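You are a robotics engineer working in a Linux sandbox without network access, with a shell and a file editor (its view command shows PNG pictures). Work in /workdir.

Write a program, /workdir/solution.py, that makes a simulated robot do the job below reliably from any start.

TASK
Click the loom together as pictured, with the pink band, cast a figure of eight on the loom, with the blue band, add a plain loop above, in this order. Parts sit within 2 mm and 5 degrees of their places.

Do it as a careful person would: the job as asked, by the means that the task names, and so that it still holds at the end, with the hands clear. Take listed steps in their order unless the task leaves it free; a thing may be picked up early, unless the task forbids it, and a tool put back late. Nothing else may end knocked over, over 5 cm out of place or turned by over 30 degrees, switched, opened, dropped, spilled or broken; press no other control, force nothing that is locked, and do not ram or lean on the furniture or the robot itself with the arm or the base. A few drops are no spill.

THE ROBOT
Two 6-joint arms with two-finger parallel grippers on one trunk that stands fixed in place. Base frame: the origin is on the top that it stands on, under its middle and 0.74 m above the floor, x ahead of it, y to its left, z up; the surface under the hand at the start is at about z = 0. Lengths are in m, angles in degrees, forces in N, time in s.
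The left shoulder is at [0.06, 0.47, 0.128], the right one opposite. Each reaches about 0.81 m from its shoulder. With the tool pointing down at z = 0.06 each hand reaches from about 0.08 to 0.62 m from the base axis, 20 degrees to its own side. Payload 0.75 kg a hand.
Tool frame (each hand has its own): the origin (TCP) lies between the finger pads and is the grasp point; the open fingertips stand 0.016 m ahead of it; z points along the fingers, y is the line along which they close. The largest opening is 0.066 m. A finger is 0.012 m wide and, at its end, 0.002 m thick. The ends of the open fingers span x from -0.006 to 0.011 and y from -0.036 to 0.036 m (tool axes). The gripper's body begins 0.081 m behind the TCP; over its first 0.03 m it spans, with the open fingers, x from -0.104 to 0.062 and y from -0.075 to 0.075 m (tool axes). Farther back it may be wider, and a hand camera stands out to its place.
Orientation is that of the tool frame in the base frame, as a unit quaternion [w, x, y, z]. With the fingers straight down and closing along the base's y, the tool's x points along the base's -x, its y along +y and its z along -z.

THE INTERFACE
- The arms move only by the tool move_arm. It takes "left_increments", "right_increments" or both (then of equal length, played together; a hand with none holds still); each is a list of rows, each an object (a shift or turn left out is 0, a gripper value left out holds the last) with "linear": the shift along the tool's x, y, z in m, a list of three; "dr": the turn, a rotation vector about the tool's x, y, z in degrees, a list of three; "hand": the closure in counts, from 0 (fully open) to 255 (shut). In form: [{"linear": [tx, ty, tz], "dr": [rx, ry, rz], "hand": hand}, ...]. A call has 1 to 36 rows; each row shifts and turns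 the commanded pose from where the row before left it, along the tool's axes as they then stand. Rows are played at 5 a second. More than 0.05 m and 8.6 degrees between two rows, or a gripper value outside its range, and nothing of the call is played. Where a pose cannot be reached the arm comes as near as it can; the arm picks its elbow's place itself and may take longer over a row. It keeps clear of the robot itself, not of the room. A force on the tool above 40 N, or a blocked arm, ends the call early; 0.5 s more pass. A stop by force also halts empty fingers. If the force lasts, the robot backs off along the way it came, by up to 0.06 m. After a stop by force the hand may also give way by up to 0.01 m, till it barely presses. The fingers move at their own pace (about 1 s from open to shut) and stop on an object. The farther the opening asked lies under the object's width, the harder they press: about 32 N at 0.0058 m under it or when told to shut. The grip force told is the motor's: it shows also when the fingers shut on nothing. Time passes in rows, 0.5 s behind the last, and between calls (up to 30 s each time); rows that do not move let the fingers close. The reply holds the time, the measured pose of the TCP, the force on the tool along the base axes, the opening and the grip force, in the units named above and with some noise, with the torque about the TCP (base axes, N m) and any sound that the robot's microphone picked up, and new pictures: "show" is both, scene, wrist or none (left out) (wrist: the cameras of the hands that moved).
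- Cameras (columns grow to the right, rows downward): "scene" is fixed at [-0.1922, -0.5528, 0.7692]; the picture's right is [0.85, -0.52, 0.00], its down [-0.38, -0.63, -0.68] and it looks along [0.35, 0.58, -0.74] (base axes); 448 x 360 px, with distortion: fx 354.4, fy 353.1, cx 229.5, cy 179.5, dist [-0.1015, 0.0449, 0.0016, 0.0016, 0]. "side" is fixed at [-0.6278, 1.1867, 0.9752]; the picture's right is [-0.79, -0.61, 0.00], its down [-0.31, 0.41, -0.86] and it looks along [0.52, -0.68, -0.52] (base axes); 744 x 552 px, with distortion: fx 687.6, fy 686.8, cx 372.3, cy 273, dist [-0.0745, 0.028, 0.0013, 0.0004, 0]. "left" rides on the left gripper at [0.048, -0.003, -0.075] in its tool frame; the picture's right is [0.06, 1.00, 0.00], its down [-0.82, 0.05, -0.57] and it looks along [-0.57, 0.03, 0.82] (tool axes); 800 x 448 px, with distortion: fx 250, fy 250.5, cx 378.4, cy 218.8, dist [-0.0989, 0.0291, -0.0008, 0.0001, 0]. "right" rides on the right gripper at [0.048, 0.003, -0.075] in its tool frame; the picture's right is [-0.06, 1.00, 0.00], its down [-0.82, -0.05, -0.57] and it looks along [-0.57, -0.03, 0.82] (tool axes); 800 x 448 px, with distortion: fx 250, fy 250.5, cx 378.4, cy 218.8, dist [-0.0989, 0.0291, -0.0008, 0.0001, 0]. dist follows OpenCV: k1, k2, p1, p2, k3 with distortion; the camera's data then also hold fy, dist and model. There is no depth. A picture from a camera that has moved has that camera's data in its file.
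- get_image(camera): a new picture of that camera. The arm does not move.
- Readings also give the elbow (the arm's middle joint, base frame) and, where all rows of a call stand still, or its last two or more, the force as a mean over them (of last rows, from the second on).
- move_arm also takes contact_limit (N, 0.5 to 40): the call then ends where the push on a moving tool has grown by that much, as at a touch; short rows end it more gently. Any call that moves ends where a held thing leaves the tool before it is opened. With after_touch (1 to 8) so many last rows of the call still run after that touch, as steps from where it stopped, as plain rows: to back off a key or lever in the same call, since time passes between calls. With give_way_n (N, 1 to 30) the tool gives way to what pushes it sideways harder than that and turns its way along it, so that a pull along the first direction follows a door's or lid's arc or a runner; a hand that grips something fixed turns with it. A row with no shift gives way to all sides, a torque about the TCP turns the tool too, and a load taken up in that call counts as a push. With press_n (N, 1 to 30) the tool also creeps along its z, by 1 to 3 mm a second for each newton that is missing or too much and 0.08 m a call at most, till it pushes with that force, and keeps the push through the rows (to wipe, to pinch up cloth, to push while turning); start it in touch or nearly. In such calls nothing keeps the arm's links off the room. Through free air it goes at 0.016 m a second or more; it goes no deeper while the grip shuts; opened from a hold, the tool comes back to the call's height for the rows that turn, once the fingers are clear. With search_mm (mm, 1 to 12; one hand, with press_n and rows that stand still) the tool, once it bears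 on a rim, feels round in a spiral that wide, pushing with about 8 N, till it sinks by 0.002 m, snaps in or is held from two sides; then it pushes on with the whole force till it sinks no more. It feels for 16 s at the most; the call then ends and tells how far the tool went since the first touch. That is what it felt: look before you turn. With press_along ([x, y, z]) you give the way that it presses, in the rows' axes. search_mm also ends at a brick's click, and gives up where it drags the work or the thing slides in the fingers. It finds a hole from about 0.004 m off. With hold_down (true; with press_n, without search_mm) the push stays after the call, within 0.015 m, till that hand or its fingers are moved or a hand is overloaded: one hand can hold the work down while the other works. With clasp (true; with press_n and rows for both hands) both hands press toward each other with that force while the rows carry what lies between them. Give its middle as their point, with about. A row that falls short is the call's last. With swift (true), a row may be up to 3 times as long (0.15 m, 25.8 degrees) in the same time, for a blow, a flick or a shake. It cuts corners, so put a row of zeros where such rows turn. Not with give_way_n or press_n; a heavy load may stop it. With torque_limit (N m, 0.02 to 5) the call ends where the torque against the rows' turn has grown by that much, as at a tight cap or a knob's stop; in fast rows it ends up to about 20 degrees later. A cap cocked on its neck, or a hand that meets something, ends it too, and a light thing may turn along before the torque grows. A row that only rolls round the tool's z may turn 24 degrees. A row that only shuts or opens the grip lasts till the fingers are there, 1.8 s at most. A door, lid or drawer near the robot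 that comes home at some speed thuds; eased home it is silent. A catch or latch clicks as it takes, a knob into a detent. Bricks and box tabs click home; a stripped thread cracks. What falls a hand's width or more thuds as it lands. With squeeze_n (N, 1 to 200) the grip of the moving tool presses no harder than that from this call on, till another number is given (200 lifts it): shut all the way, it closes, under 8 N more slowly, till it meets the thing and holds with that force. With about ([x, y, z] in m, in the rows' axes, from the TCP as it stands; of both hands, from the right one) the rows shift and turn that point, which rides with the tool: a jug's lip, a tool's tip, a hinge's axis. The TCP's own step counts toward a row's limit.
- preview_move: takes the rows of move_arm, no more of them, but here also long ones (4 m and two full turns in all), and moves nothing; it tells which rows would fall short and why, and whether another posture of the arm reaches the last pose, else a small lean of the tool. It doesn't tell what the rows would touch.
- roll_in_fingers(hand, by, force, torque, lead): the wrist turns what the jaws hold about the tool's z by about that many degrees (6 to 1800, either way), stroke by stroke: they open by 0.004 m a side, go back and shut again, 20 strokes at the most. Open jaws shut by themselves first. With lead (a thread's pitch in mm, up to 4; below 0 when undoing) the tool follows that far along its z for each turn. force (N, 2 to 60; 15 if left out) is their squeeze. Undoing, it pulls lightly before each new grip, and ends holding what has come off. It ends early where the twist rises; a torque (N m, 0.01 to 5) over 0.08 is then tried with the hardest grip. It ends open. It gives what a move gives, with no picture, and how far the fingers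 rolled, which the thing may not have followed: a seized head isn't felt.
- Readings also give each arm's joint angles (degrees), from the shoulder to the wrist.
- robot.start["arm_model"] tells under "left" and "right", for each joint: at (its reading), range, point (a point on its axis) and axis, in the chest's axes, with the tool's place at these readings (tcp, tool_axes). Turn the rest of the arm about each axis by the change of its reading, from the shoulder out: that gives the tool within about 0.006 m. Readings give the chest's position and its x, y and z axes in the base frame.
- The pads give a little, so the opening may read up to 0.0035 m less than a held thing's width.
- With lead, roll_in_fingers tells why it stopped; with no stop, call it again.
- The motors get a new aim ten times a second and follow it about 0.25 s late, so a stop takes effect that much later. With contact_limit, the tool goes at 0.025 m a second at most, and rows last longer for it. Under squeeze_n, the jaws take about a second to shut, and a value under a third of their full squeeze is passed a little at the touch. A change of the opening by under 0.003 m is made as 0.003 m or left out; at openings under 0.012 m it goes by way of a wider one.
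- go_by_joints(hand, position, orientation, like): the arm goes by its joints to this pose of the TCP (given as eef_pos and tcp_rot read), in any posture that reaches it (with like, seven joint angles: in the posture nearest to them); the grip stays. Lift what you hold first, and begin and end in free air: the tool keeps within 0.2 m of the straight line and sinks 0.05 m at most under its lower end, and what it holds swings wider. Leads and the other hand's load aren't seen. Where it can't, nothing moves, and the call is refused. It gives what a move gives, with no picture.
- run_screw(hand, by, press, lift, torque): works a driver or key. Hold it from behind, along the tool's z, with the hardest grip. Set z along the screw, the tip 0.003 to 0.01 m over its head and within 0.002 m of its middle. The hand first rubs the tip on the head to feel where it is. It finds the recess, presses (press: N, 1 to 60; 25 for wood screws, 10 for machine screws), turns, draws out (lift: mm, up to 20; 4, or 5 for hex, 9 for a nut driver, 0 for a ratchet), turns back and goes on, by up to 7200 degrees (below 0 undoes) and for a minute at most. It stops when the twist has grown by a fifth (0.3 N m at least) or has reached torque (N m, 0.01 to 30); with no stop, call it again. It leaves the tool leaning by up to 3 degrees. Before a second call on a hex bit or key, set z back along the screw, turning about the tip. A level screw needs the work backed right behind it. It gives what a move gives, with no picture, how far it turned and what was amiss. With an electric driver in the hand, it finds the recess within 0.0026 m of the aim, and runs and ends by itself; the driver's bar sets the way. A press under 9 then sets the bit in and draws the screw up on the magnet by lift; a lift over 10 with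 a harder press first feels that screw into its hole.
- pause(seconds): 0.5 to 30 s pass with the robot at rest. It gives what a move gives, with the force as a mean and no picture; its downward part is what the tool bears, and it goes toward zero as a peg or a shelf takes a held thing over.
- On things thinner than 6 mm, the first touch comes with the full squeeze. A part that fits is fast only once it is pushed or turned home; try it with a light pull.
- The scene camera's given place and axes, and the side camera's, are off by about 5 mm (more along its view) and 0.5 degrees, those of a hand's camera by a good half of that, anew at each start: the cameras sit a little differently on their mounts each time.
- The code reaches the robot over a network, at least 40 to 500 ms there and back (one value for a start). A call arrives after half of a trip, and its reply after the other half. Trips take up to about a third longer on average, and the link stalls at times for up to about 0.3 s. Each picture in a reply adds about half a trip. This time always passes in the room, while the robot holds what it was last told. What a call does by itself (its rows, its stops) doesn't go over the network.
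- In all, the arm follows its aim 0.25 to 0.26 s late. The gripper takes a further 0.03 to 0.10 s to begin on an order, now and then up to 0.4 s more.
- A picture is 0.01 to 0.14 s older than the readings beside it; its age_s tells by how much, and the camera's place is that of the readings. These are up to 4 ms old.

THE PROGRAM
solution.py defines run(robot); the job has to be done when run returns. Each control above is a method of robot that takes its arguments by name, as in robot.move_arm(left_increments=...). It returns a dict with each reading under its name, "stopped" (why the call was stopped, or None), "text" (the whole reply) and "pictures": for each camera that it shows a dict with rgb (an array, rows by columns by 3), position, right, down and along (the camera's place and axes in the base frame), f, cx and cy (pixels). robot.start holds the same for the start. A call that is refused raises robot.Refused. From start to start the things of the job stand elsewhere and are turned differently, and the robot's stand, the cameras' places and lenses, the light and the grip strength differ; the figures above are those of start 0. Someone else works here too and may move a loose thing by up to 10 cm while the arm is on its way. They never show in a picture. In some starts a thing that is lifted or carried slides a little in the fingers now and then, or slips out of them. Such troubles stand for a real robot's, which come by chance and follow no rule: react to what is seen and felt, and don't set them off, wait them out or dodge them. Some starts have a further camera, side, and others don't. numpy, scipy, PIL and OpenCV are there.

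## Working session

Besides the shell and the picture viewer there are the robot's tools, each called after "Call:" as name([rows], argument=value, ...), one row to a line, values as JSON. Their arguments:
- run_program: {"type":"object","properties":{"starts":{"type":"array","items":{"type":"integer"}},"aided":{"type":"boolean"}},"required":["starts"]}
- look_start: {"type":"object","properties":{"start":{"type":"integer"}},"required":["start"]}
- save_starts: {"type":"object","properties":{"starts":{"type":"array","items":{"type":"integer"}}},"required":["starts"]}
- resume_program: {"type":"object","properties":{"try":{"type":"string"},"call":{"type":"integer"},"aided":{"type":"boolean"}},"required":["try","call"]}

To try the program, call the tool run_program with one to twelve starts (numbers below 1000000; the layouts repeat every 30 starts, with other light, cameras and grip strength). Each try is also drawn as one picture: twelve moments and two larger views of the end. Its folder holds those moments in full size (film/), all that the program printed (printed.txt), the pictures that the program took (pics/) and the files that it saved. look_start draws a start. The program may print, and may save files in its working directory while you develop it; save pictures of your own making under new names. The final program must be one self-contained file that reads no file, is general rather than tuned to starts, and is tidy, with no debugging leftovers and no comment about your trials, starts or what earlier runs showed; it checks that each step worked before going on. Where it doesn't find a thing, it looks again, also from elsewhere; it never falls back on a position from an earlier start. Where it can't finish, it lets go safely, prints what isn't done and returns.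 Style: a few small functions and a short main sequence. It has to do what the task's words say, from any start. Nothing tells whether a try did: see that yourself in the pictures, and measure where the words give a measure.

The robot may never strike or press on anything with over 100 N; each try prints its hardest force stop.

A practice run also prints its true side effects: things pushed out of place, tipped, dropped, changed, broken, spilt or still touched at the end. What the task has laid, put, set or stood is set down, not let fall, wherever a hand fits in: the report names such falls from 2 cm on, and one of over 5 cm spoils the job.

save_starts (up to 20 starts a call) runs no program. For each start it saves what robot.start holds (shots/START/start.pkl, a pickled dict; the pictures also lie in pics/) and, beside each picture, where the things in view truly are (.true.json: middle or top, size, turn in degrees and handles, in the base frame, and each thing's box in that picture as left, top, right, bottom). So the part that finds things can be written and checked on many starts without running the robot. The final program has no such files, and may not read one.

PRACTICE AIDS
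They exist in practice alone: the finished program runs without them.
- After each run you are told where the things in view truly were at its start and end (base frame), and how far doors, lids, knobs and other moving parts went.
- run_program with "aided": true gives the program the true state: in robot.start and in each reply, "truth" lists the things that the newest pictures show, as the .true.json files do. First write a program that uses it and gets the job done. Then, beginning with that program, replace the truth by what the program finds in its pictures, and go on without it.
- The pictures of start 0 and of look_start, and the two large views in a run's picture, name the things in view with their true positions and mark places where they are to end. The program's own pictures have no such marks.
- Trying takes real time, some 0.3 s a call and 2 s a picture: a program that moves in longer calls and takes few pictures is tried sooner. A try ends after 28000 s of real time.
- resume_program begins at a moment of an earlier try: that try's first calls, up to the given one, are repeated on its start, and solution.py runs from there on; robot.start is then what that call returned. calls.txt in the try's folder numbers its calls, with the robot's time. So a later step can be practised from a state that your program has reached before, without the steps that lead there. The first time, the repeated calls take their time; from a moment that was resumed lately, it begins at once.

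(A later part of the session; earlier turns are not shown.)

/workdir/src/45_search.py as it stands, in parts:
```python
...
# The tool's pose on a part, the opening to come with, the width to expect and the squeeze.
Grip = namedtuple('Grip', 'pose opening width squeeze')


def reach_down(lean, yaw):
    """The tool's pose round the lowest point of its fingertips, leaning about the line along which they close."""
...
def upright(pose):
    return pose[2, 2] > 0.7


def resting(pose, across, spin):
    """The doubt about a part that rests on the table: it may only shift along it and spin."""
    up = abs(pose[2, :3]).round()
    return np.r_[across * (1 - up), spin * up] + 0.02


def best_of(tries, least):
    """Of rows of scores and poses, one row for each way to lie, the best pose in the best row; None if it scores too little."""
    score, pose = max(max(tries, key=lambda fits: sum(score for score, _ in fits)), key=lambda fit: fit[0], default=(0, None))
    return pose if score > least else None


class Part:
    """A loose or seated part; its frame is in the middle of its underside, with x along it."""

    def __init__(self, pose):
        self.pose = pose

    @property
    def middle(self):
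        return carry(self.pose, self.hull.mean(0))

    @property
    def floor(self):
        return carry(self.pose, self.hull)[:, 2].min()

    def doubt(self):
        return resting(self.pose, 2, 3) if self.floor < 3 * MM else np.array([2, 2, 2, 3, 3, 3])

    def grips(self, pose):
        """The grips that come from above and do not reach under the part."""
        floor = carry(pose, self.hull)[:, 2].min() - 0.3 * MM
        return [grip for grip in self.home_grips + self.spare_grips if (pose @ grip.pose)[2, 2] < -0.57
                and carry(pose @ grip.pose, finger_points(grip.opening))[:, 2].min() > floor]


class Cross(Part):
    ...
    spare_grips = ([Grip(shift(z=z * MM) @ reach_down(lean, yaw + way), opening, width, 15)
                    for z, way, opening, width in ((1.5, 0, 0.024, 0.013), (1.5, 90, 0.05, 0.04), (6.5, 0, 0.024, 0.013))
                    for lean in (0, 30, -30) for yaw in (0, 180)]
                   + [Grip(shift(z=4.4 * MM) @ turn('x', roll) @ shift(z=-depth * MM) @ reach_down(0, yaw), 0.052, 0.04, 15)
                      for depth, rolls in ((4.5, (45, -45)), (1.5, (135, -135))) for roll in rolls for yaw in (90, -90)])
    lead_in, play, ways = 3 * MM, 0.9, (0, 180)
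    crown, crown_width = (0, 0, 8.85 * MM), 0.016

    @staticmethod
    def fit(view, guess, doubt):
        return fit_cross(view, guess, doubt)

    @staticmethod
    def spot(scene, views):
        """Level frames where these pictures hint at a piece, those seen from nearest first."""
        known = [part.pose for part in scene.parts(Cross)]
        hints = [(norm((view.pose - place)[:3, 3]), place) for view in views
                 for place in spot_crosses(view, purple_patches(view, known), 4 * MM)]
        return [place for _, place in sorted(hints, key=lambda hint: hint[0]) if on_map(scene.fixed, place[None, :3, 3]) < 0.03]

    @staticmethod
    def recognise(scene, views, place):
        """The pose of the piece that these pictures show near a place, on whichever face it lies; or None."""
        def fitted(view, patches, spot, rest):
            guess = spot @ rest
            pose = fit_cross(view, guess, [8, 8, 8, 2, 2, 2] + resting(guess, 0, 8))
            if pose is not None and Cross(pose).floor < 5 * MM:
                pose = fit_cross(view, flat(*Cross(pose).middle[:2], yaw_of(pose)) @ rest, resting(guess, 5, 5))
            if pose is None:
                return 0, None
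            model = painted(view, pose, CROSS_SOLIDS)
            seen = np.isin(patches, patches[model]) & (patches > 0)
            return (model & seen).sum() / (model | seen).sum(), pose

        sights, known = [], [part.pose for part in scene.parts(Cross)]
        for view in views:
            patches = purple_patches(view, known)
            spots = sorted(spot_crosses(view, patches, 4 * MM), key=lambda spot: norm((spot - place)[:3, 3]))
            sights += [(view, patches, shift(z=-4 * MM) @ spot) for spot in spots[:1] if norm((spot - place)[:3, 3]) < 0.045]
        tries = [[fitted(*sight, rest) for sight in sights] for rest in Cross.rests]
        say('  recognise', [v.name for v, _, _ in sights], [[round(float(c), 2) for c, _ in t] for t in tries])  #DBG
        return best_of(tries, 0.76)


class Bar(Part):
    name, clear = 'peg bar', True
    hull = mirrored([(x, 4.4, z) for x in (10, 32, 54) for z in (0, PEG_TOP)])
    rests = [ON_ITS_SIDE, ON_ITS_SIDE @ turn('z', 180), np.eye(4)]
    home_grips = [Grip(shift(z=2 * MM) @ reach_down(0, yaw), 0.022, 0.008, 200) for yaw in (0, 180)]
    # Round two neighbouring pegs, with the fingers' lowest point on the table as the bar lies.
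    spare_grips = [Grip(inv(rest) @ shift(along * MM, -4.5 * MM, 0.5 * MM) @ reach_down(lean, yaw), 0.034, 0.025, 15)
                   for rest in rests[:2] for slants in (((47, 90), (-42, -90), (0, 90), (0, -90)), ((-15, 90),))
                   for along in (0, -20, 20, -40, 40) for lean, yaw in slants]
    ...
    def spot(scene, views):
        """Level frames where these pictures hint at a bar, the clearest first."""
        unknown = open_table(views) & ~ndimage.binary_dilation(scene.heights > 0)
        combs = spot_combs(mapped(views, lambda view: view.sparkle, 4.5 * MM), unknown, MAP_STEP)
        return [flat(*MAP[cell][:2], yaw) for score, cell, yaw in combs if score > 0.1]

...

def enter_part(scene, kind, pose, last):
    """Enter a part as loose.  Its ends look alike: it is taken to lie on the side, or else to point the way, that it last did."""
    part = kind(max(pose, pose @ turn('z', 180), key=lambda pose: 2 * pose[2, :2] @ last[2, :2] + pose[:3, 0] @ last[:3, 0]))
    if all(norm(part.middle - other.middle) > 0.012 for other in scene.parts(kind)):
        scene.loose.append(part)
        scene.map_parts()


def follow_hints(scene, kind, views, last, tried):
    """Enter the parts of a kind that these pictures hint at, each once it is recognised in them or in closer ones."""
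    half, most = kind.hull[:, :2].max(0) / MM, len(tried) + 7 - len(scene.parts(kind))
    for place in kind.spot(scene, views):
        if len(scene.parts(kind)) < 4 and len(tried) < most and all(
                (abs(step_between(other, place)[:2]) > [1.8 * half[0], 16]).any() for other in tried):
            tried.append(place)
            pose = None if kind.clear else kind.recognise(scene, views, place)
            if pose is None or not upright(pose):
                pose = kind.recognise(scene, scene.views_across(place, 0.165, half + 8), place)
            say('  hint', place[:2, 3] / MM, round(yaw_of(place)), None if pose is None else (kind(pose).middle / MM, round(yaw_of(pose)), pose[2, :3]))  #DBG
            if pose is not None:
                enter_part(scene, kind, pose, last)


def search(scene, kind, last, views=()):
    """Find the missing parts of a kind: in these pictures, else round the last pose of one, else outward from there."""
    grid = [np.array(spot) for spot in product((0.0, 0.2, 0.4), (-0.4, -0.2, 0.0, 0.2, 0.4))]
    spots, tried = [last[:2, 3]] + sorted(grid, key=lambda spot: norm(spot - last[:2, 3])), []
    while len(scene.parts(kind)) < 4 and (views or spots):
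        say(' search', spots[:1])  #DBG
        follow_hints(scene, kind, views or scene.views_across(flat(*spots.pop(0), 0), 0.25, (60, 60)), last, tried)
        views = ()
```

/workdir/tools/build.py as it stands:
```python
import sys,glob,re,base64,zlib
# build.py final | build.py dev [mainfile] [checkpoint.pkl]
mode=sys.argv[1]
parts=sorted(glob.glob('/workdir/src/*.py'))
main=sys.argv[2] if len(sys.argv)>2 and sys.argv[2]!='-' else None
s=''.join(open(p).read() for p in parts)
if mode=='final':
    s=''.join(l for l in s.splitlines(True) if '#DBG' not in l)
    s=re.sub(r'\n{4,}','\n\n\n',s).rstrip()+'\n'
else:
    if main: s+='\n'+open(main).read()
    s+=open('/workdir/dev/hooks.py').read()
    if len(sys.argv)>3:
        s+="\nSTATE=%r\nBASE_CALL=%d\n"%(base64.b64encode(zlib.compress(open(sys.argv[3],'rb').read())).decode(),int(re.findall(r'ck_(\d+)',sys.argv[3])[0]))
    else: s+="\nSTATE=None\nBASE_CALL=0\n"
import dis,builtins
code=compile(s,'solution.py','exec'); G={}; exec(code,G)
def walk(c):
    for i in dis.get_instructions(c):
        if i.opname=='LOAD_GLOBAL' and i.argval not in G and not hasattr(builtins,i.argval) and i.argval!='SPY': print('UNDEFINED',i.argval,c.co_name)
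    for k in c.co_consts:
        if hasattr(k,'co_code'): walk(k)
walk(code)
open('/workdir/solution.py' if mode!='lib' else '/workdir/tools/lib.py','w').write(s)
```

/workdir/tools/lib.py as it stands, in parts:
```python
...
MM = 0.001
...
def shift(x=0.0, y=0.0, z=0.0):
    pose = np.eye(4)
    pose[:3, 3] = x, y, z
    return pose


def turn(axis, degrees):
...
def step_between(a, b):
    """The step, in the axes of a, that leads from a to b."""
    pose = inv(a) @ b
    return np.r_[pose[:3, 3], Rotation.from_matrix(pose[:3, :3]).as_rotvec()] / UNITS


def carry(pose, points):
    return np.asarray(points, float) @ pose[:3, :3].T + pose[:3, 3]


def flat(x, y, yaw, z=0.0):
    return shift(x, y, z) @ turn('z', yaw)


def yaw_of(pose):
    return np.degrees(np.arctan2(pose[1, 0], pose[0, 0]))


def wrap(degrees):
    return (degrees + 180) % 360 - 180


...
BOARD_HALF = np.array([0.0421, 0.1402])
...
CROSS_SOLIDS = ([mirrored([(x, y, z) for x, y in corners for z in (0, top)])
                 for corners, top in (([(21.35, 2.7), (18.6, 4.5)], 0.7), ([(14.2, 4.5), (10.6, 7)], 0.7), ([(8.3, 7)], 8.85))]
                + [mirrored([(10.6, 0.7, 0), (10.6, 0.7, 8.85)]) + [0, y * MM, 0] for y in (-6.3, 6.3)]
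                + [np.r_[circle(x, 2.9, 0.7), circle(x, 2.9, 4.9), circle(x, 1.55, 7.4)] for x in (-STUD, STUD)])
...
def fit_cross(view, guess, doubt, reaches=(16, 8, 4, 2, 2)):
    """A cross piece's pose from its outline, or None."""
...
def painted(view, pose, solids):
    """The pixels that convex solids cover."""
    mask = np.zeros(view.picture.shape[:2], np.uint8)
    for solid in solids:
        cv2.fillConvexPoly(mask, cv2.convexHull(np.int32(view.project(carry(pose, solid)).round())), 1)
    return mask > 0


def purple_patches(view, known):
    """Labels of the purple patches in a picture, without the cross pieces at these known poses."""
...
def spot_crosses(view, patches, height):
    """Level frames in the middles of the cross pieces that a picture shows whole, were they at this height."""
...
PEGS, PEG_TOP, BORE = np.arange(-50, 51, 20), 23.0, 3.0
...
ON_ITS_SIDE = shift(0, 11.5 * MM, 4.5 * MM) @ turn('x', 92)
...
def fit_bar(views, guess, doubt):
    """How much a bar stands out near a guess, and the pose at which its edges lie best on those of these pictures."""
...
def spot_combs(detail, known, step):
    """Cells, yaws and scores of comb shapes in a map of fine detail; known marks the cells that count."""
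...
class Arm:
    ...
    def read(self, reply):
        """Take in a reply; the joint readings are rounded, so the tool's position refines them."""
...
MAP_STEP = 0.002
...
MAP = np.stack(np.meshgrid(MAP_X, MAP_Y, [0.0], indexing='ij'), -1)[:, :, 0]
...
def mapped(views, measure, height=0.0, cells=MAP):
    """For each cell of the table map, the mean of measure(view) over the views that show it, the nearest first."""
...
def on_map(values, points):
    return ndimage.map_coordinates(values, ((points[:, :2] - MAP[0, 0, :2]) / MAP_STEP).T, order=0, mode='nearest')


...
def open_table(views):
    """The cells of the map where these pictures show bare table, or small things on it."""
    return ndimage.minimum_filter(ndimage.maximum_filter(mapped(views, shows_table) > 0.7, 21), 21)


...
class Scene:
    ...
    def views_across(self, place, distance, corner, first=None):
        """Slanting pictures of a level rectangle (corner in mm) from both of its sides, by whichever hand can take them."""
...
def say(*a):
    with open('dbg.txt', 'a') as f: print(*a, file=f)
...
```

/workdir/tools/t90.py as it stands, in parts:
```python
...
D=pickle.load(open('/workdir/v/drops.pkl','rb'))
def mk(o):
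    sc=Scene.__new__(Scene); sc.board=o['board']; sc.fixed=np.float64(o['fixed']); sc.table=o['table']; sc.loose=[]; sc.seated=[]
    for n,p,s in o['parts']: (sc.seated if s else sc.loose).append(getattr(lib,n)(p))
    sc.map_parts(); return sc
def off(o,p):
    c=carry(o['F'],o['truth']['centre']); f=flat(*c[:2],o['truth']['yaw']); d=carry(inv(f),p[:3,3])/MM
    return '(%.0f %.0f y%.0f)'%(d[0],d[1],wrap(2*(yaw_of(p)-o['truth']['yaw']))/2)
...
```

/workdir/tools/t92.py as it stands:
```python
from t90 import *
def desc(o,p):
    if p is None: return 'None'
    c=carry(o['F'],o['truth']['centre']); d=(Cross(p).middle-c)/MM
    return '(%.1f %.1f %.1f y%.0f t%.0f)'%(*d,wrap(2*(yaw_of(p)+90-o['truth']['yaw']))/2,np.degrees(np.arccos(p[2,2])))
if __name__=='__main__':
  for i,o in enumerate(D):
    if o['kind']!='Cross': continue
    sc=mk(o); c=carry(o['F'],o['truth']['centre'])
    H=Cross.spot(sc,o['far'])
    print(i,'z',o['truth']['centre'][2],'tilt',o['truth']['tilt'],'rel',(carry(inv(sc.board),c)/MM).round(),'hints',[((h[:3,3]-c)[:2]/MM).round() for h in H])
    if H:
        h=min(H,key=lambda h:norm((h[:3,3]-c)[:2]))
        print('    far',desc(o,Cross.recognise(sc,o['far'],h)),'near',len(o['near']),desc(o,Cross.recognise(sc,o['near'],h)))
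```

View /workdir/v/a.png

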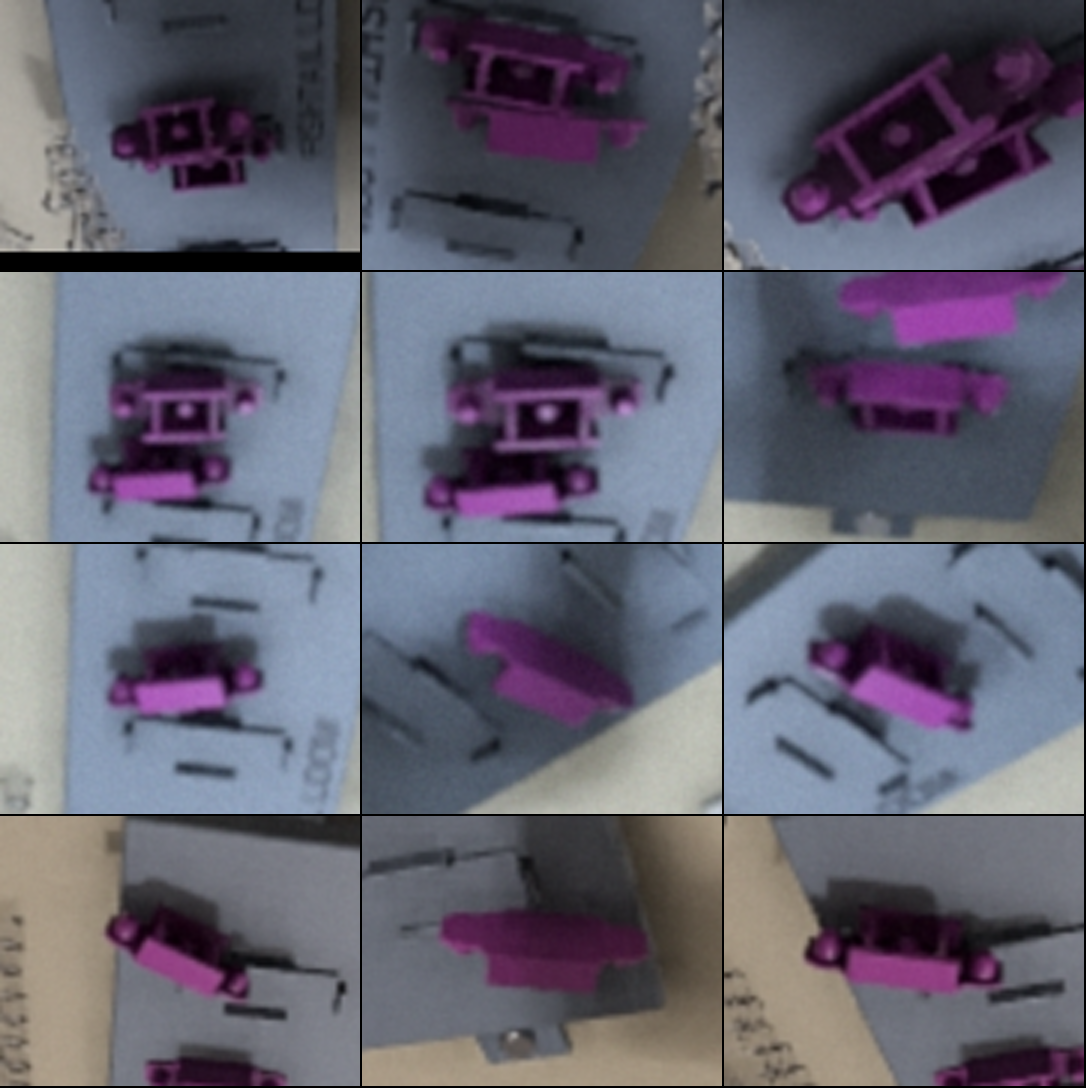

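```bash
cd /workdir && python - <<'EOF'
import re
p='src/45_search.py'; s=open(p).read()
old=s[s.index('    @staticmethod\n    def recognise(scene, views, place):\n        """The pose of the piece'):s.index('class Bar(Part):')]
new='''    @staticmethod
    def recognise(scene, views, place):
        """The pose of the piece that these pictures show near a place, on whichever face it lies; or None."""
        def sights(floor):
            for view, patches in pictures:
                spots = sorted(spot_crosses(view, patches, floor + 4 * MM), key=lambda spot: norm((spot - place)[:2, 3]))
                yield from ((view, patches, shift(z=-4 * MM) @ spot) for spot in spots[:1] if norm((spot - place)[:2, 3]) < 0.045)

        def scored(view, patches, pose):
            if pose is None:
                return 0, None
            model = painted(view, pose, CROSS_SOLIDS)
            seen = np.isin(patches, patches[model]) & (patches > 0)
            return (model & seen).sum() / (model | seen).sum(), pose

        def on_table(rest):
            for view, patches, spot in sights(0):
                pose = fit_cross(view, spot @ rest, [8, 8, 8, 2, 2, 2] + resting(rest, 0, 8))
                if pose is not None and Cross(pose).floor < 5 * MM:
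                    pose = fit_cross(view, flat(*Cross(pose).middle[:2], yaw_of(pose)) @ rest, resting(rest, 5, 5))
                yield scored(view, patches, pose)

        def on_board(rest):
            pose = None
            for view, patches, spot in list(sights(PERCH)) * 3:
                pose = fit_cross(view, spot @ rest if pose is None else pose, [5, 5, 5, 10, 10, 10])
                yield scored(view, patches, pose)

        pictures = [(view, purple_patches(view, [part.pose for part in scene.parts(Cross)])) for view in views]
        tries = [list(on_table(rest)) for rest in Cross.rests]
        if near_board(scene, place[:3, 3]):
            tries += perched(Cross, [list(on_board(rest))[-len(tries[0]):] for rest in Cross.rests])
        say('  recognise', [v.name for v, _, _ in sights(0)], [[round(float(c), 2) for c, _ in t] for t in tries])  #DBG
        return best_of(tries, 0.76)


'''
s=s.replace(old,new)
s=s.replace('''class Part:
''','''def near_board(scene, points):
    """Whether a part with its middle at these points could lie on the board, or lean on it."""
    return (abs(carry(inv(scene.board), points)[..., :2]) < BOARD_HALF + 0.05).all(-1)


def perched(kind, tries):
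    """The rows of scores and poses in which a part is well off the table."""
    return [fits for fits in tries if all(pose is not None and kind(pose).middle[2] > PERCH for _, pose in fits)]


class Part:
''',1)
s=s.replace('''Grip = namedtuple('Grip', 'pose opening width squeeze')
''','''Grip = namedtuple('Grip', 'pose opening width squeeze')
# About how high a part rests that has fallen on the board.
PERCH = 0.013
''')
open(p,'w').write(s)
EOF
python tools/build.py lib; cd tools; time python t92.py 2>&1 | grep -v hints
```

```text
    far (-0.1 -1.7 -0.2 y-1 t1) near 2 (3.3 0.0 1.2 y1 t8)
    far (-0.3 -5.5 -6.2 y-88 t94) near 2 (0.1 0.1 -1.4 y-87 t93)
    far (-0.5 2.4 -0.6 y-1 t1) near 2 (0.4 -0.3 -2.1 y0 t4)
    far (0.4 2.6 -0.6 y0 t180) near 2 (1.5 1.0 -0.6 y0 t180)
    far (-0.6 1.5 -1.5 y-2 t10) near 2 (-0.3 1.3 -1.5 y-2 t8)
    far (-1.1 0.9 -1.8 y2 t16) near 2 (-0.2 -1.0 -3.0 y1 t17)
    far (-0.3 -2.7 -4.6 y3 t19) near 2 (-0.5 -1.6 -3.6 y3 t16)
    far (-0.7 -1.0 -0.0 y-8 t90) near 2 (1.3 0.5 -0.0 y-8 t90)
    far None near 2 None
    far (0.0 0.2 -2.1 y-1 t9) near 2 (-0.2 -1.1 -0.5 y2 t15)
    far (1.2 17.9 -16.6 y-4 t0) near 2 (-0.1 1.9 -2.9 y-1 t13)
    far (-1.0 2.0 -0.6 y-2 t11) near 2 (1.7 -1.4 -5.0 y-4 t84)
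    far (-0.2 -2.9 -5.3 y-42 t96) near 2 (1.9 -1.1 -4.6 y-39 t92)
real	1m18.617s
user	1m16.571s
sys	0m0.348s
```

```bash
cd /workdir && cat tools/t85.py; python - <<'EOF'
p='src/45_search.py'; s=open(p).read()
old=s[s.index('def best_of('):s.index('class Part:')]
new='''def near_board(scene, points):
    """Whether a part with its middle at these points could lie on the board, or lean on it."""
    return (abs(carry(inv(scene.board), points)[..., :2]) < BOARD_HALF + 0.05).all(-1)


def best_of(scene, kind, level, raised, least):
    """Of rows of scores and poses, one row for each way to lie, the best part in the best row; None if it scores too little.

    A part does not lie inside the board, and in the raised rows it has one end at least off the table.
    """
    def possible(row, lowest):
        fits = [(score, kind(pose)) for score, pose in row if pose is not None]
        return [(score, part.pose) for score, part in fits if part.middle[2] > on_map(scene.fixed, part.middle[None])[0] - 5 * MM
                and part.floor + abs(part.pose[2, 0]) * np.ptp(kind.hull[:, 0]) > lowest]

    rows = [possible(row, -1) for row in level] + [possible(row, 6 * MM) for row in raised]
    score, pose = max(max(rows, key=lambda fits: sum(score for score, _ in fits)), key=lambda fit: fit[0], default=(0, None))
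    return pose if score > least else None


'''
s=s.replace(old,new)
old=s[s.index('        tries = [list(on_table(rest))'):s.index('class Bar(Part):')]
new='''        level = [list(on_table(rest)) for rest in Cross.rests]
        raised = [list(on_board(rest))[-len(views):] for rest in Cross.rests if near_board(scene, place[:3, 3])]
        say('  recognise', [v.name for v, _, _ in sights(0)], [[round(float(c), 2) for c, _ in t] for t in level + raised])  #DBG
        return best_of(scene, Cross, level, raised, 0.76)


'''
s=s.replace(old,new)
s=s.replace('''            pose = None
            for view, patches, spot in list(sights(PERCH)) * 3:
                pose = fit_cross(view, spot @ rest if pose is None else pose, [5, 5, 5, 10, 10, 10])
                yield scored(view, patches, pose)
''','''            pose, seen = None, list(sights(PERCH))
            for count, (view, patches, spot) in enumerate(seen * 3):
                pose = fit_cross(view, spot @ rest if pose is None else pose, [5, 5, 5, 10, 10, 10])
                if count >= 2 * len(seen):
                    yield scored(view, patches, pose)
''').replace("list(on_board(rest))[-len(views):] for","list(on_board(rest)) for")
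old=s[s.index('''        """Level frames where these pictures hint at a bar'''):s.index('def enter_part(')]
new='''        """Level frames where these pictures hint at a bar: on the table, the clearest first, and then on the board."""
        def unexplained(view):
            parts = [part for part in scene.parts(Part) if carry(inv(view.pose), part.middle)[2] > 0.08]
            return view.sparkle * ~painted(view, np.eye(4), [carry(part.pose, part.hull * [1.05, 1.2, 1.05]) for part in parts])

        unknown = open_table(views) & ~ndimage.binary_dilation(scene.heights > 0)
        combs = spot_combs(mapped(views, lambda view: view.sparkle, 4.5 * MM), unknown, MAP_STEP)
        yield from (flat(*MAP[cell][:2], yaw) for score, cell, yaw in combs if score > 0.1)
        for view in views[:2]:
            combs = spot_combs(mapped([view], unexplained, PERCH + 5 * MM), near_board(scene, MAP), MAP_STEP)
            yield from (flat(*MAP[cell][:2], yaw) for _, cell, yaw in combs[:1])

    @staticmethod
    def recognise(scene, views, place):
        """The pose of the bar that these pictures show near a place, lying or standing; or None."""
        guesses = [place @ flat(0, aside * MM, yaw) @ rest for aside, yaw, rest in
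                   ((0, 0, ON_ITS_SIDE), (0, 180, ON_ITS_SIDE), (14, 180, ON_ITS_SIDE), (7, 0, np.eye(4)), (-4, 0, np.eye(4)))]
        level, raised = [[fit_bar([view], guess, resting(guess, 5, 3)) for view in views] for guess in guesses], []
        if near_board(scene, place[:3, 3]) and best_of(scene, Bar, level, [], 0.33) is None:
            for guess, view in product(guesses, views):
                fit = fit_bar([view], shift(z=PERCH + 2 * MM) @ guess, [5, 5, 5, 10, 3, 3])
                raised.append([fit_bar(views, fit[1], [3.1, 3, 3, 8, 2, 2])] * len(views))
        say('  recognise', [v.name for v in views], [[round(float(c), 2) for c, _ in t] for t in level], [round(float(t[0][0]), 2) for t in raised])  #DBG
        return best_of(scene, Bar, level, raised, 0.2)


'''
s=s.replace(old,new)
old=s[s.index('def follow_hints('):s.index('def search(')]
new='''def follow_hints(scene, kind, views, last, tried):
    """Enter the parts of a kind that these pictures hint at, each once it is recognised in them or in closer ones."""
    half, most = kind.hull[:, :2].max(0) / MM, len(tried) + 8 - len(scene.parts(kind))
    for place in kind.spot(scene, views):
        if all((abs(step_between(other, place)[:2]) > [1.8 * half[0], 16]).any() for other in tried):
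            tried.append(place)
            pose = None if kind.clear else kind.recognise(scene, views, place)
            if pose is None or not upright(pose) or near_board(scene, pose[:3, 3]):
                pose = kind.recognise(scene, scene.views_across(place, 0.165, half + 8), place)
            say('  hint', place[:2, 3] / MM, round(yaw_of(place)), None if pose is None else (kind(pose).middle / MM, round(yaw_of(pose)), pose[2, :3]))  #DBG
            if pose is not None:
                enter_part(scene, kind, pose, last)
        if len(scene.parts(kind)) == 4 or len(tried) == most:
            break


'''
s=s.replace(old,new)
open(p,'w').write(s)
EOF
python tools/build.py lib; cd tools; cat > t94.py <<'EOF'
from t90 import *
def desc(o,p):
    if p is None: return 'None'
    c=carry(o['F'],o['truth']['centre']); f=flat(*c[:2],o['truth']['yaw'],c[2]); d=carry(inv(f),Bar(p).middle)/MM
    return '(%.0f %.0f %.0f y%.0f t%.0f)'%(*d,wrap(2*(yaw_of(p)-o['truth']['yaw']))/2,np.degrees(np.arccos(p[2,2])))
R={}
for i,o in enumerate(D):
    if o['kind']!='Bar': continue
    sc=mk(o); c=carry(o['F'],o['truth']['centre']); H=list(Bar.spot(sc,o['far']))
    G=[h for h in H if abs(carry(inv(flat(*c[:2],o['truth']['yaw'])),h[:3,3])[1])<0.02 and norm((h[:3,3]-c)[:2])<0.07]
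    t=time.time(); P=[Bar.recognise(sc,o['near'],h) for h in G[:2]]; R[i]=P
    print(i,o['truth']['centre'][2],o['truth']['tilt'],[off(o,h) for h in H],[desc(o,p) for p in P],'%.0fs'%(time.time()-t))
pickle.dump(R,open('/workdir/v/drop_bars.pkl','wb'))
EOF
(python t92.py 2>&1 | grep -v hints > /tmp/a.txt) & python t94.py; wait; cat /tmp/a.txt
```

```text
from common import *
import truth
D=pickle.load(open('/workdir/v/recog.pkl','rb'))
S=[]; lib.say=lambda *a: S.append(a)
B={}
for o in D:
    t=o['truth']; run=o['run']
    if run not in B:
        tb=[x for x in truth.things(int(run.split('start')[1])) if x['name']=='loom board'][0]
        B[run]=loadck(run,0).board,flat(*tb['centre'][:2],0)
    p=Bar.recognise(None,o['views'],o['place'])
    sc=np.array(S[-1][2]); old=re=None
    for v in o['views']: [v.__dict__.pop(k,0) for k in ('grain','free','sparkle')]
    e=eo=None
    if p is not None and t is not None:
        F=B[run][1]@inv(B[run][0]); err=lambda p: (carry(F,Bar(p).middle)-t['centre'])@(F@p)[:3,0]/MM
        e=round(err(p),1)
        fo=max(o['fits'],key=lambda f:sum(c for _,c in f)); eo=round(err(max(fo,key=lambda f:f[1])[0]),1)
    s=sc.sum(1)
    if p is None or e is None or abs(e)>2.5 or abs(eo)>2.5 or s.argmax()>0 or sc[s.argmax()].max()<0.29: print(run,o['names'],'along err',e,'old',eo,s,sc[s.argmax()])
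0 0.018 108 ['(4 2 y-3)', '(-4 1 y-3)'] ['(-0 0 -1 y-1 t99)', '(-0 0 -1 y-1 t101)'] 20s
3 0.004 92 ['(5 0 y1)', '(25 -0 y1)', '(45 -1 y-3)', '(65 1 y1)', '(83 1 y1)', '(-59 -1 y5)', '(19 -2 y-3)', '(-13 -2 y1)'] ['(1 3 -0 y-0 t92)', '(1 3 -0 y-0 t92)'] 5s
6 0.004 92 ['(4 -1 y1)', '(24 -1 y1)', '(44 -1 y1)', '(-42 -1 y1)', '(64 -0 y1)', '(-32 66 y65)', '(-39 39 y81)', '(-25 84 y61)', '(-21 103 y77)', '(-62 -1 y1)', '(-38 23 y73)', '(20 -7 y1)', '(-14 -4 y1)'] ['(0 2 -0 y1 t92)', '(0 2 0 y1 t92)'] 5s
9 0.026 77 ['(-73 -195 y-86)', '(-74 -155 y-90)', '(36 -4 y-6)', '(42 -3 y-6)'] ['(0 -0 -4 y-0 t81)', '(-0 0 -3 y0 t77)'] 20s
12 0.018 107 ['(7 -1 y-4)', '(-1 -0 y-4)'] ['(-0 -0 -3 y-1 t113)', '(0 -8 1 y-0 t39)'] 21s
13 0.023 0 ['(-212 154 y-58)', '(-203 136 y-62)', '(6 4 y-2)', '(-6 -4 y2)'] ['(0 -1 -1 y-0 t6)', '(0 -0 -1 y0 t4)'] 22s
16 0.015 111 ['(19 -4 y8)', '(40 -1 y8)', '(0 -8 y12)', '(60 1 y4)', '(26 5 y4)', '(-3 -3 y-4)'] ['(38 -8 -11 y10 t92)', '(2 9 -0 y5 t75)'] 21s
19 0.004 92 ['(4 -1 y1)', '(24 -0 y1)', '(-18 -1 y1)', '(44 -1 y1)', '(64 -0 y1)', '(-59 -1 y1)', '(18 -5 y1)', '(-14 -6 y1)'] ['(0 -2 0 y0 t92)', '(0 -2 0 y0 t92)'] 5s
    far (-0.1 -1.7 -0.2 y-1 t1) near 2 (3.3 0.0 1.2 y1 t8)
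    far (-0.3 -5.5 -6.2 y-88 t94) near 2 (0.1 0.1 -1.4 y-87 t93)
    far (-0.5 2.4 -0.6 y-1 t1) near 2 (0.4 -0.3 -2.1 y0 t4)
    far (0.4 2.6 -0.6 y0 t180) near 2 (1.5 1.0 -0.6 y0 t180)
    far (-0.6 1.5 -1.5 y-2 t10) near 2 (-0.3 1.3 -1.5 y-2 t8)
    far (-1.1 0.9 -1.8 y2 t16) near 2 (-0.2 -1.0 -3.0 y1 t17)
    far (-0.3 -2.7 -4.6 y3 t19) near 2 (-0.5 -1.6 -3.6 y3 t16)
    far (-0.7 -1.0 -0.0 y-8 t90) near 2 (1.3 0.5 -0.0 y-8 t90)
    far None near 2 None
    far (0.0 0.2 -2.1 y-1 t9) near 2 (-0.2 -1.1 -0.5 y2 t15)
    far (1.6 -12.6 -14.0 y3 t90) near 2 (-0.1 1.9 -2.9 y-1 t13)
    far (-1.0 3.1 0.5 y-2 t12) near 2 (1.7 -1.4 -5.0 y-4 t84)
    far (-0.2 -2.9 -5.3 y-42 t96) near 2 (1.9 -1.1 -4.6 y-39 t92)
```

```bash
cd /workdir/tools; cat > t95.py <<'EOF'
from t90 import *
def desc(o,p):
    if p is None: return 'None'
    c=carry(o['F'],o['truth']['centre']); f=flat(*c[:2],o['truth']['yaw'],c[2]); d=carry(inv(f),Bar(p).middle)/MM
    return '(%.0f %.0f %.0f y%.0f t%.0f)'%(*d,wrap(2*(yaw_of(p)-o['truth']['yaw']))/2,np.degrees(np.arccos(p[2,2])))
for i in map(int,sys.argv[1:]):
    o=D[i]; sc=mk(o); c=carry(o['F'],o['truth']['centre']); H=list(Bar.spot(sc,o['far'])); V=o['near']
    G=[h for h in H if abs(carry(inv(flat(*c[:2],o['truth']['yaw'])),h[:3,3])[1])<0.02 and norm((h[:3,3]-c)[:2])<0.07]
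    for place in G[:3]:
        t=time.time(); R=[]
        for roll in (-110,-85,0,85,110):
            g=place@shift(z=0.019)@turn('x',roll)@shift(z=-0.0115)
            s,p=fit_bar(V,g,[5,5,5,10,4,4])
            s2,p2=fit_bar(V,p,[5,3,3,12,3,3])
            s3,p3=fit_bar(V,p2,[3.1,2,2,8,2,2])
            R.append((s3,s,s2,p3))
        R.sort(key=lambda r:-r[0])
        print(i,o['truth']['tilt'],off(o,place),['%.2f/%.2f/%.2f%s'%(b,c_,a,desc(o,p)) for a,b,c_,p in R[:3]],'%.0fs'%(time.time()-t))
EOF
(python t95.py 0 9 12 > /tmp/a.txt) & python t95.py 13 16; wait; cat /tmp/a.txt
```

```text
13 0 (6 4 y-2) ['0.49/0.50/0.51(0 -1 -1 y-0 t6)', '0.14/0.17/0.17(-8 7 -4 y-2 t114)', '0.10/0.16/0.15(1 -4 -3 y-1 t87)'] 8s
13 0 (-6 -4 y2) ['0.48/0.51/0.52(0 -0 -1 y-0 t3)', '0.16/0.15/0.16(1 -3 -3 y-1 t93)', '0.13/0.15/0.14(1 -9 -4 y3 t99)'] 8s
16 111 (19 -4 y8) ['0.34/0.38/0.39(1 -1 -2 y0 t111)', '0.13/0.16/0.16(14 5 -3 y3 t21)', '0.16/0.18/0.13(-6 -6 2 y8 t81)'] 8s
16 111 (40 -1 y8) ['0.24/0.34/0.39(1 -1 -2 y0 t112)', '0.15/0.24/0.30(2 -4 -5 y4 t111)', '0.11/0.15/0.16(15 3 -5 y6 t18)'] 8s
16 111 (0 -8 y12) ['0.29/0.37/0.39(1 -1 -2 y0 t111)', '0.16/0.23/0.30(2 -4 -4 y4 t110)', '0.14/0.16/0.16(14 5 -3 y4 t22)'] 8s
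0 108 (4 2 y-3) ['0.36/0.35/0.37(-0 0 -1 y-2 t101)', '0.35/0.36/0.36(-0 0 -1 y-2 t97)', '0.11/0.15/0.14(-20 -8 1 y-2 t112)'] 8s
0 108 (-4 1 y-3) ['0.35/0.36/0.36(-0 0 -1 y-2 t98)', '0.32/0.37/0.36(-0 -0 -1 y-1 t100)', '0.14/0.14/0.15(0 7 -3 y-3 t82)'] 8s
9 77 (36 -4 y-6) ['0.28/0.32/0.32(0 -0 -3 y-0 t79)', '0.16/0.23/0.31(0 0 -4 y0 t83)', '0.09/0.14/0.14(-0 5 -5 y-3 t91)'] 8s
9 77 (42 -3 y-6) ['0.20/0.32/0.32(-0 0 -3 y-0 t78)', '0.28/0.32/0.32(-0 -0 -4 y-0 t79)', '0.06/0.06/0.07(48 -4 -9 y-2 t129)'] 7s
12 107 (7 -1 y-4) ['0.27/0.31/0.31(-1 -0 -3 y0 t112)', '0.19/0.25/0.26(-0 -4 -3 y-1 t133)', '0.16/0.17/0.16(0 -8 3 y0 t11)'] 7s
12 107 (-1 -0 y-4) ['0.24/0.28/0.31(-1 -0 -3 y0 t112)', '0.24/0.27/0.27(-0 -4 -3 y-0 t132)', '0.15/0.15/0.20(0 -8 1 y-0 t43)'] 8s
```

```bash
cd /workdir && python - <<'EOF'
p='src/45_search.py'; s=open(p).read()
old=s[s.index('''        guesses = [place @ flat(0, aside * MM, yaw) @ rest for aside'''):s.index('''        say('  recognise', [v.name for v in views], [[round''')]
new='''        def on_board(roll):
            fit = 0, place @ shift(z=PERCH + 6 * MM) @ turn('x', roll) @ shift(z=-PEG_TOP / 2 * MM)
            for doubt in ([5, 5, 5, 10, 4, 4], [5, 3, 3, 12, 3, 3], [3.1, 2, 2, 8, 2, 2]):
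                fit = fit_bar(views, fit[1], doubt)
            return [fit] * len(views)

        guesses = [place @ flat(0, aside * MM, yaw) @ rest for aside, yaw, rest in
                   ((0, 0, ON_ITS_SIDE), (0, 180, ON_ITS_SIDE), (14, 180, ON_ITS_SIDE), (7, 0, np.eye(4)), (-4, 0, np.eye(4)))]
        level, raised = [[fit_bar([view], guess, resting(guess, 5, 3)) for view in views] for guess in guesses], []
        if views and near_board(scene, place[:3, 3]) and best_of(scene, Bar, level, [], 0.33) is None:
            raised = [on_board(roll) for roll in (0, 85, -85, 110, -110)]
'''
s=s.replace(old,new)
open(p,'w').write(s)
EOF
python tools/build.py lib; cd tools; python t94.py | cut -c1-20,20-400 | sed 's/\[[^]]*\] \[/[/' ; cat ../src/30_arm.py
```

```text
0 0.018 108 ['(-0 0 -1 y-2 t101)', '(-0 0 -1 y-2 t98)'] 20s
3 0.004 92 ['(1 3 -0 y-0 t92)', '(1 3 -0 y-0 t92)'] 5s
6 0.004 92 ['(0 2 -0 y1 t92)', '(0 2 0 y1 t92)'] 5s
9 0.026 77 ['(0 -0 -3 y-0 t79)', '(-0 0 -3 y-0 t78)'] 23s
12 0.018 107 ['(-1 -0 -3 y0 t112)', '(-1 -0 -3 y0 t112)'] 21s
13 0.023 0 ['(0 -1 -1 y-0 t6)', '(0 -0 -1 y-0 t3)'] 21s
16 0.015 111 ['(1 -1 -2 y0 t111)', '(1 -1 -2 y0 t112)'] 21s
19 0.004 92 ['(0 -2 0 y0 t92)', '(0 -2 0 y0 t92)'] 6s

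# ---------------------------------------------------------------- arms

SHOULDER = np.array([0.06, 0.47, 0.128])
UPPER_ARM = np.array([0.05955, 0.0, 0.3])
FOREARM, HAND = 0.3, 0.2
JOINT_LOW = np.array([-170, -100, 16, -170, 8, -171])
JOINT_HIGH = np.array([170, 66, 174, 170, 121, 171])
SLACK = np.array([0.12, 0.95, 0.45, 0.12, 0.18, 0.2])
STIFFNESS = np.array([4, 6, 6, 1.5, 2.7, 1])
STILL = np.array([0.025, 0.03, 0.03, 0.05, 0.05, 0.1])
FULL_OPEN, TOUCH = 0.066, 4.0
TIP = np.array([2.5, 0.0, 15.3]) * MM

# Outermost points of the hand behind the fingers (tool axes, mm).
HAND_HULL = np.array([[x, y, z] for x in (-25, 25) for y in (-75, 0, 75) for z in (-81, -111)]
                     + [[x, y, z] for x, z in ((-104, -100), (-80, -88), (-100, -135)) for y in (-23, 23)]
                     + [[x, y, z] for x, z in ((62, -75), (48, -66)) for y in (-10, 10)]
                     + [[x, y, z] for x in (-35, 35) for y in (-35, 35) for z in (-150, -225)]) * MM
NOTHING = np.zeros((0, 3))


class Arm:
    """One arm: its calibrated kinematics, and motion that makes up for its joints' friction."""

    def __init__(self, robot, side):
        self.robot, self.side, self.sign = robot, side, 1 if side == 'left' else -1
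        self.shoulder = SHOULDER * [1, self.sign, 1]
        self.offsets = np.zeros(6)
        self.stand = self.tweak = np.eye(4)
        self.table_tint = np.zeros(2)
        self.load, self.snapped = NOTHING, False
        self.read(robot.start)
        self.aim, self.slack = self.joints.copy(), SLACK
        self.sense, self.driven = np.zeros(6), np.zeros(6, bool)
        picture = robot.start['pictures'][side]
        camera = shift(*picture['position'])
        camera[:3, :3] = Rotation.from_matrix(np.c_[picture['right'], picture['down'], picture['along']]).as_matrix()
        self.mount = inv(self.forward(self.joints)) @ camera
        self.open_view = View(self, picture)
        self.open_view.width = FULL_OPEN

    def forward(self, q):
        s = self.sign
        return (shift(*self.shoulder) @ turn('z', -s * q[0]) @ turn('y', q[1]) @ shift(*UPPER_ARM)
                @ turn('y', q[2] - 90) @ shift(FOREARM) @ turn('x', -s * q[3]) @ turn('y', q[4])
                @ shift(HAND) @ turn('x', -s * q[5]) @ turn('y', 90))

    def backward(self, pose):
        """Joint angles for a tool pose, elbow up; they are NaN out of reach."""
        x, y, z = pose[:3, 3] - HAND * pose[:3, 2] - self.shoulder
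        out, upper = np.hypot(x, y), norm(UPPER_ARM)
        cosine = (upper ** 2 + out ** 2 + z ** 2 - FOREARM ** 2) / (2 * upper * np.hypot(out, z))
        if abs(cosine) > 1:
            return np.full(6, np.nan)
        rise = np.arctan2(z, out) + np.arccos(cosine)
        swing, lean, dip = np.degrees([np.arctan2(y, x), np.arctan2(UPPER_ARM[2], UPPER_ARM[0]) - rise,
                                       np.arctan2(upper * np.sin(rise) - z, out - upper * np.cos(rise))])
        wrist = (turn('z', swing) @ turn('y', dip)).T @ pose @ turn('y', -90)
        roll, bend, spin = np.degrees([np.arctan2(wrist[1, 0], -wrist[2, 0]), np.arccos(np.clip(wrist[0, 0], -1, 1)),
                                       np.arctan2(wrist[0, 1], wrist[0, 2])])
        return np.array([-self.sign * swing, lean, 90 + dip - lean, -self.sign * roll, bend, -self.sign * spin])

    def read(self, reply):
        """Take in a reply; the joint readings are rounded, so the tool's position refines them."""
        self.reply = reply
        joints = np.delete(reply[self.side + '_joint angles'], 2)
        places = np.array([self.forward(joints + step)[:3, 3] for step in np.eye(7, 6, -1) * 0.1]) / MM
        slope = (places[1:] - places[0]) / 0.1
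        miss = np.array(reply[self.side + '_eef_pos']) / MM - places[0]
        self.joints = joints + slope @ np.linalg.solve(slope.T @ slope + 4 * np.eye(3), miss)
        self.width = reply[self.side + '_width']
        self.force = np.array(reply.get(self.side + '_mean force', reply[self.side + '_wrist_force']))
        self.snapped |= 'snap' in reply.get('text', '')

    @property
    def pose(self):
        """Where the tool truly is."""
        return self.pose_at(self.joints)

    def pose_at(self, joints):
        return self.tweak @ self.stand @ self.forward(joints + self.offsets)

    def solve(self, pose):
        """The joint readings at which the tool truly has this pose."""
        joints = self.backward(inv(self.tweak @ self.stand) @ pose) - self.offsets
        joints[5] = wrap(joints[5])
        return joints

    def reaches(self, pose, margin=0.0):
        joints = self.solve(pose)
        return bool(((joints > JOINT_LOW + margin) & (joints < JOINT_HIGH - margin)).all())

    def lifted(self, pose, by):
        """A pose lifted by so much, and drawn toward the middle of the arm's reach as far as that needs."""
        inward = (self.shoulder - pose[:3, 3]) * [1, 1, 0]
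        inward *= np.sign(norm(inward) - 0.3) / norm(inward)
        poses = (shift(*inward * back + [0, 0, max(by, 0)]) @ pose for back in np.arange(0, 0.2, 0.005))
        return next((place for place in poses if self.reaches(place)), pose)

    def sees(self, pose, points):
        """Which of these points the camera would see well clear of the open fingers, with the tool at this pose."""
        pixels = self.open_view.project(points, pose @ self.mount)
        return sample(self.open_view.free, pixels[:, None] + [[12, 12], [12, -12], [-12, 12], [-12, -12]]).min(1) > 0.99

    def elbow(self, joints):
        """The corner of the upper arm, which swings out behind the shoulder when the hand comes near."""
        return carry(shift(*self.shoulder) @ turn('z', -self.sign * joints[0]) @ turn('y', joints[1]), UPPER_ARM * [0, 0, 1])

    def line_to(self, goal, stride=0.03, swing=7.0):
        """Joint angles along a straight way to the goal that starts and ends gently."""
        start, last = self.pose, self.solve(goal)
        axis = np.cross(start[:3, 2], goal[:3, 2])
        lean = axis / (norm(axis) + 1e-12) * np.degrees(np.arctan2(norm(axis), start[:3, 2] @ goal[:3, 2]))
        lean = np.r_[0, 0, 0, lean @ start[:3, :3]]
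        spin = yaw_of(inv(start @ nudge(lean)) @ goal)

        def way(shares):
            joints = np.array([self.solve(shift(*t * (goal - start)[:3, 3]) @ start @ nudge(t * lean)
                                          @ turn('z', t * spin)) for t in shares])
            joints[:, 5] = np.unwrap(np.r_[self.joints[5], joints[:, 5]], period=360)[1:]
            return joints

        if np.isnan(way(np.linspace(0, 1, 9))).any():
            raise Trouble('a place is out of reach')
        spin += self.sign * (way(np.linspace(0, 1, 9))[-1, 5] - last[5])
        count = int(np.ceil(max(norm((goal - start)[:3, 3]) / stride, np.hypot(norm(lean), spin) / swing)))
        joints = way(eased(count))
        if not ((joints > JOINT_LOW - 3) & (joints < JOINT_HIGH + 3)).all():
            raise Trouble('a way is out of reach')
        return joints

    def play(self, rows, **options):
        """Send rows to the arm, in as many calls as they need."""
        for first in range(0, len(rows), 36):
            extra = options if first + 36 >= len(rows) else {}
            self.read(self.robot.move_arm(**{self.side + '_increments': rows[first:first + 36]}, **extra))
            if self.reply['stopped']:
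                self.aim = self.joints.copy()
                raise Trouble('the %s arm was stopped (%s)' % (self.side, self.reply['stopped']))
        return self.reply

    def rows_to(self, aim):
        """Rows that take the motors' aim to these joint angles."""
        step = step_between(self.forward(self.aim), self.forward(aim))
        self.aim = aim
        return rows_for(step, int(np.ceil(max(norm(step[:3]) / 48, norm(step[3:]) / 8.4, 1))))

    def may_go(self, stops):
        """Whether the robot lets the arm go through these joint angles, with their slack, past its own body."""
        stops = [self.aim, *stops] + [stops[-1] + SLACK * [0, lean, 1, 0, 0, 0] for lean in (-1, 1)]
        shares = np.linspace(0, 1, min(36 // (len(stops) - 1), 5), endpoint=False)
        poses = [self.forward(a + share * (b - a)) for a, b in zip(stops, stops[1:]) for share in shares]
        rows = [rows_for(step_between(a, b), 1)[0] for a, b in zip(poses, poses[1:] + [self.forward(stops[-1])])]
        try:
            return 'fall short' not in self.robot.preview_move(**{self.side + '_increments': rows})['text']
        except self.robot.Refused:
            return False

    def follow(self, way, opening=None):
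        """Go through joint angles, each joint's aim leading by the slack that its friction leaves."""
        rows, start, reached, sense = [], self.joints, self.joints, np.zeros(6)
        idle = np.where(self.driven, self.joints, self.aim)
        for joints in way:
            moving = abs(joints - reached) > STILL
            sense = np.where(moving, np.sign(joints - reached), sense)
            reached = np.where(moving, joints, reached)
            rows += self.rows_to(np.where(sense == 0, idle, reached + sense * self.slack))
        if opening is not None:
            rows[0]['hand'] = counts_for(opening)
        self.driven = sense != 0
        self.play(rows + [{}])
        TRACE.append((self.side, start, reached, self.joints, sense, self.sense, self.slack, self.force, len(rows)))  #DBG
        if self.force[2] < TOUCH:
            self.learn_slack(sense, abs(reached - start), (reached - self.joints) * sense)
        self.sense = np.where(self.driven, sense, self.sense)

    def learn_slack(self, sense, travel, lag):
        """After a free move, learn from each joint's lag how wide its slack is and where its aim lies in it."""
        turned_back = (sense * self.sense < 0) & (travel < 3)
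        self.slack = np.clip(self.slack + turned_back * np.clip(lag - 0.15 * SLACK, -0.4, 0.4) / 4, SLACK / 2, 1.5 * SLACK)
        lead = np.where(sense == 0, np.clip(self.aim - self.joints, -self.slack, self.slack), sense * self.slack)
        trust = np.where((lag > 0.6 * travel) | (travel.max() > 3), 1, 0.5)
        self.aim = self.aim + trust * (self.joints + lead - self.aim)

    def move(self, goal, stride=0.03, **options):
        self.follow(self.line_to(goal, stride), **options)

    def slope(self):
        """How the tool steps (base axes; mm and degrees) for a degree of each joint."""
        steps = [step_between(self.pose, self.pose_at(self.joints + 0.1 * joint)) / 0.1 for joint in np.eye(6)]
        return np.kron(np.eye(2), self.pose[:3, :3]) @ np.transpose(steps)

    def correction(self, goal, least):
        """The joint steps to a goal near by; shoulder and elbow rest if theirs is under least."""
        miss = np.kron(np.eye(2), self.pose[:3, :3]) @ step_between(self.pose, goal)
        slope = self.slope()
        for joint in (1, 2):
            slope[:, joint] *= abs(np.linalg.lstsq(slope, miss, rcond=1e-4)[0][joint]) > least[joint - 1]
        return np.linalg.lstsq(slope, miss, rcond=1e-4)[0]

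    def settle(self, goal, across=0.6, upright=1.0, tries=8):
        """Correct until the tool is within so many mm of the goal, level and in height, unless it bears on something."""
        for _ in range(tries):
            miss = (self.pose - goal)[:3, 3] / MM
            TRACE.append(('settle', _, miss, step_between(goal, self.pose)[3:]))  #DBG
            if norm(miss[:2]) < across and abs(miss[2]) < upright and norm(step_between(goal, self.pose)[3:]) < 1.2:
                break
            if self.force[2] < 2 * TOUCH:
                self.follow([self.joints + self.correction(goal, (0.3, 0.12))])

    def swung_to(self, height):
        """The joint angles with which the shoulder alone brings the tool to this height."""
        joints = self.joints.copy()
        for _ in range(2):
            joints[1] += (height - self.pose_at(joints)[2, 3]) / MM / self.slope()[2, 1]
        return joints

    def land(self, goal, across, depth=0.0):
        """Come down onto a goal from just over it, and on by some depth, unless the tool touches something before.

        The shoulder lowers the tool only while the other joints keep it within so many mm of its line.
        """
        for count in range(20):
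            height = (self.pose - goal)[2, 3]
            if height < 0.6 * MM - depth or self.force[2] > TOUCH:
                break
            landing = self.pose_at(self.swung_to(goal[2, 3]))
            miss = step_between(goal, landing)
            TRACE.append(('land', count, miss, height / MM, self.force))  #DBG
            steps = self.correction(self.pose @ inv(landing) @ goal, (0, 0.2))
            if height < 0.6 * MM or norm(miss * [1, 1, 1, 0.3, 0.3, 0.6]) < across * (1 + count / 10) + height / MM / 4:
                steps = self.swung_to(self.pose[2, 3] - min(0.7 * (height + depth), max(height / 2, 2.5 * MM))) - self.joints
            elif height / MM - steps[1] * self.slope()[2, 1] > 1.5:
                steps[1] = 0
            self.follow([self.joints + steps])

    def push(self, force):
        """Bring the force on the tool toward one that is straight up and this strong."""
        torques = np.degrees(self.slope()[:3].T * MM) @ ([0, 0, force] - self.force)
        self.play(self.rows_to(self.aim - torques / STIFFNESS) + [{}] * 3)

    def relax(self):
        """Aim at where the arm is, so that it neither presses nor creeps."""
        self.play(self.rows_to(self.joints.copy()))

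    def grip(self, opening, squeeze=200):
        self.play([{'hand': counts_for(opening)}] + [{}] * 2, squeeze_n=squeeze)

    def look(self):
        """A picture from this hand's camera, once the arm has come to rest."""
        view = View(self, self.play([{}], show='wrist')['pictures'][self.side])
        note_view(view)  #DBG
        return view


def rows_for(step, count):
    return [{'linear': ((nudge(step * k / count)[:3, :3].T @ step[:3]) * MM / count).tolist(),
             'dr': (step[3:] / count).tolist()} for k in range(count)]


@lru_cache
def finger_points(opening):
    """Points on the outside of both fingers, from their ends up."""
    return np.array([[x, side * (opening / MM / 2 + inner + 0.4 * up * inner), TIP[2] / MM - up]
                     for up in range(0, 97, 6) for x in (-1.5 - 0.36 * up, 2.5, 6.5 + 0.21 * up)
                     for side in (-1, 1) for inner in (0, 0.5, 1)]) * MM


def eased(count):
    """Shares of a way of so many full steps that starts and ends gently."""
    speeds = np.r_[0.5, np.ones(count), 0.5] if count > 1 else np.ones(1)
    return np.cumsum(speeds) / speeds.sum()


def way_through(stops):
    """Joint angles in small steps through these stops."""
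    lengths = np.r_[0, np.cumsum((abs(np.diff(stops, axis=0)) / [4, 4, 5, 7, 7, 7]).max(1) + 1e-6)]
    shares = eased(int(np.ceil(lengths[-1]))) * lengths[-1]
    return np.transpose([np.interp(shares, lengths, angles) for angles in np.transpose(stops)])


def counts_for(opening):
    return int(np.clip(round(255 * (1 - opening / FULL_OPEN)), 0, 255))
```

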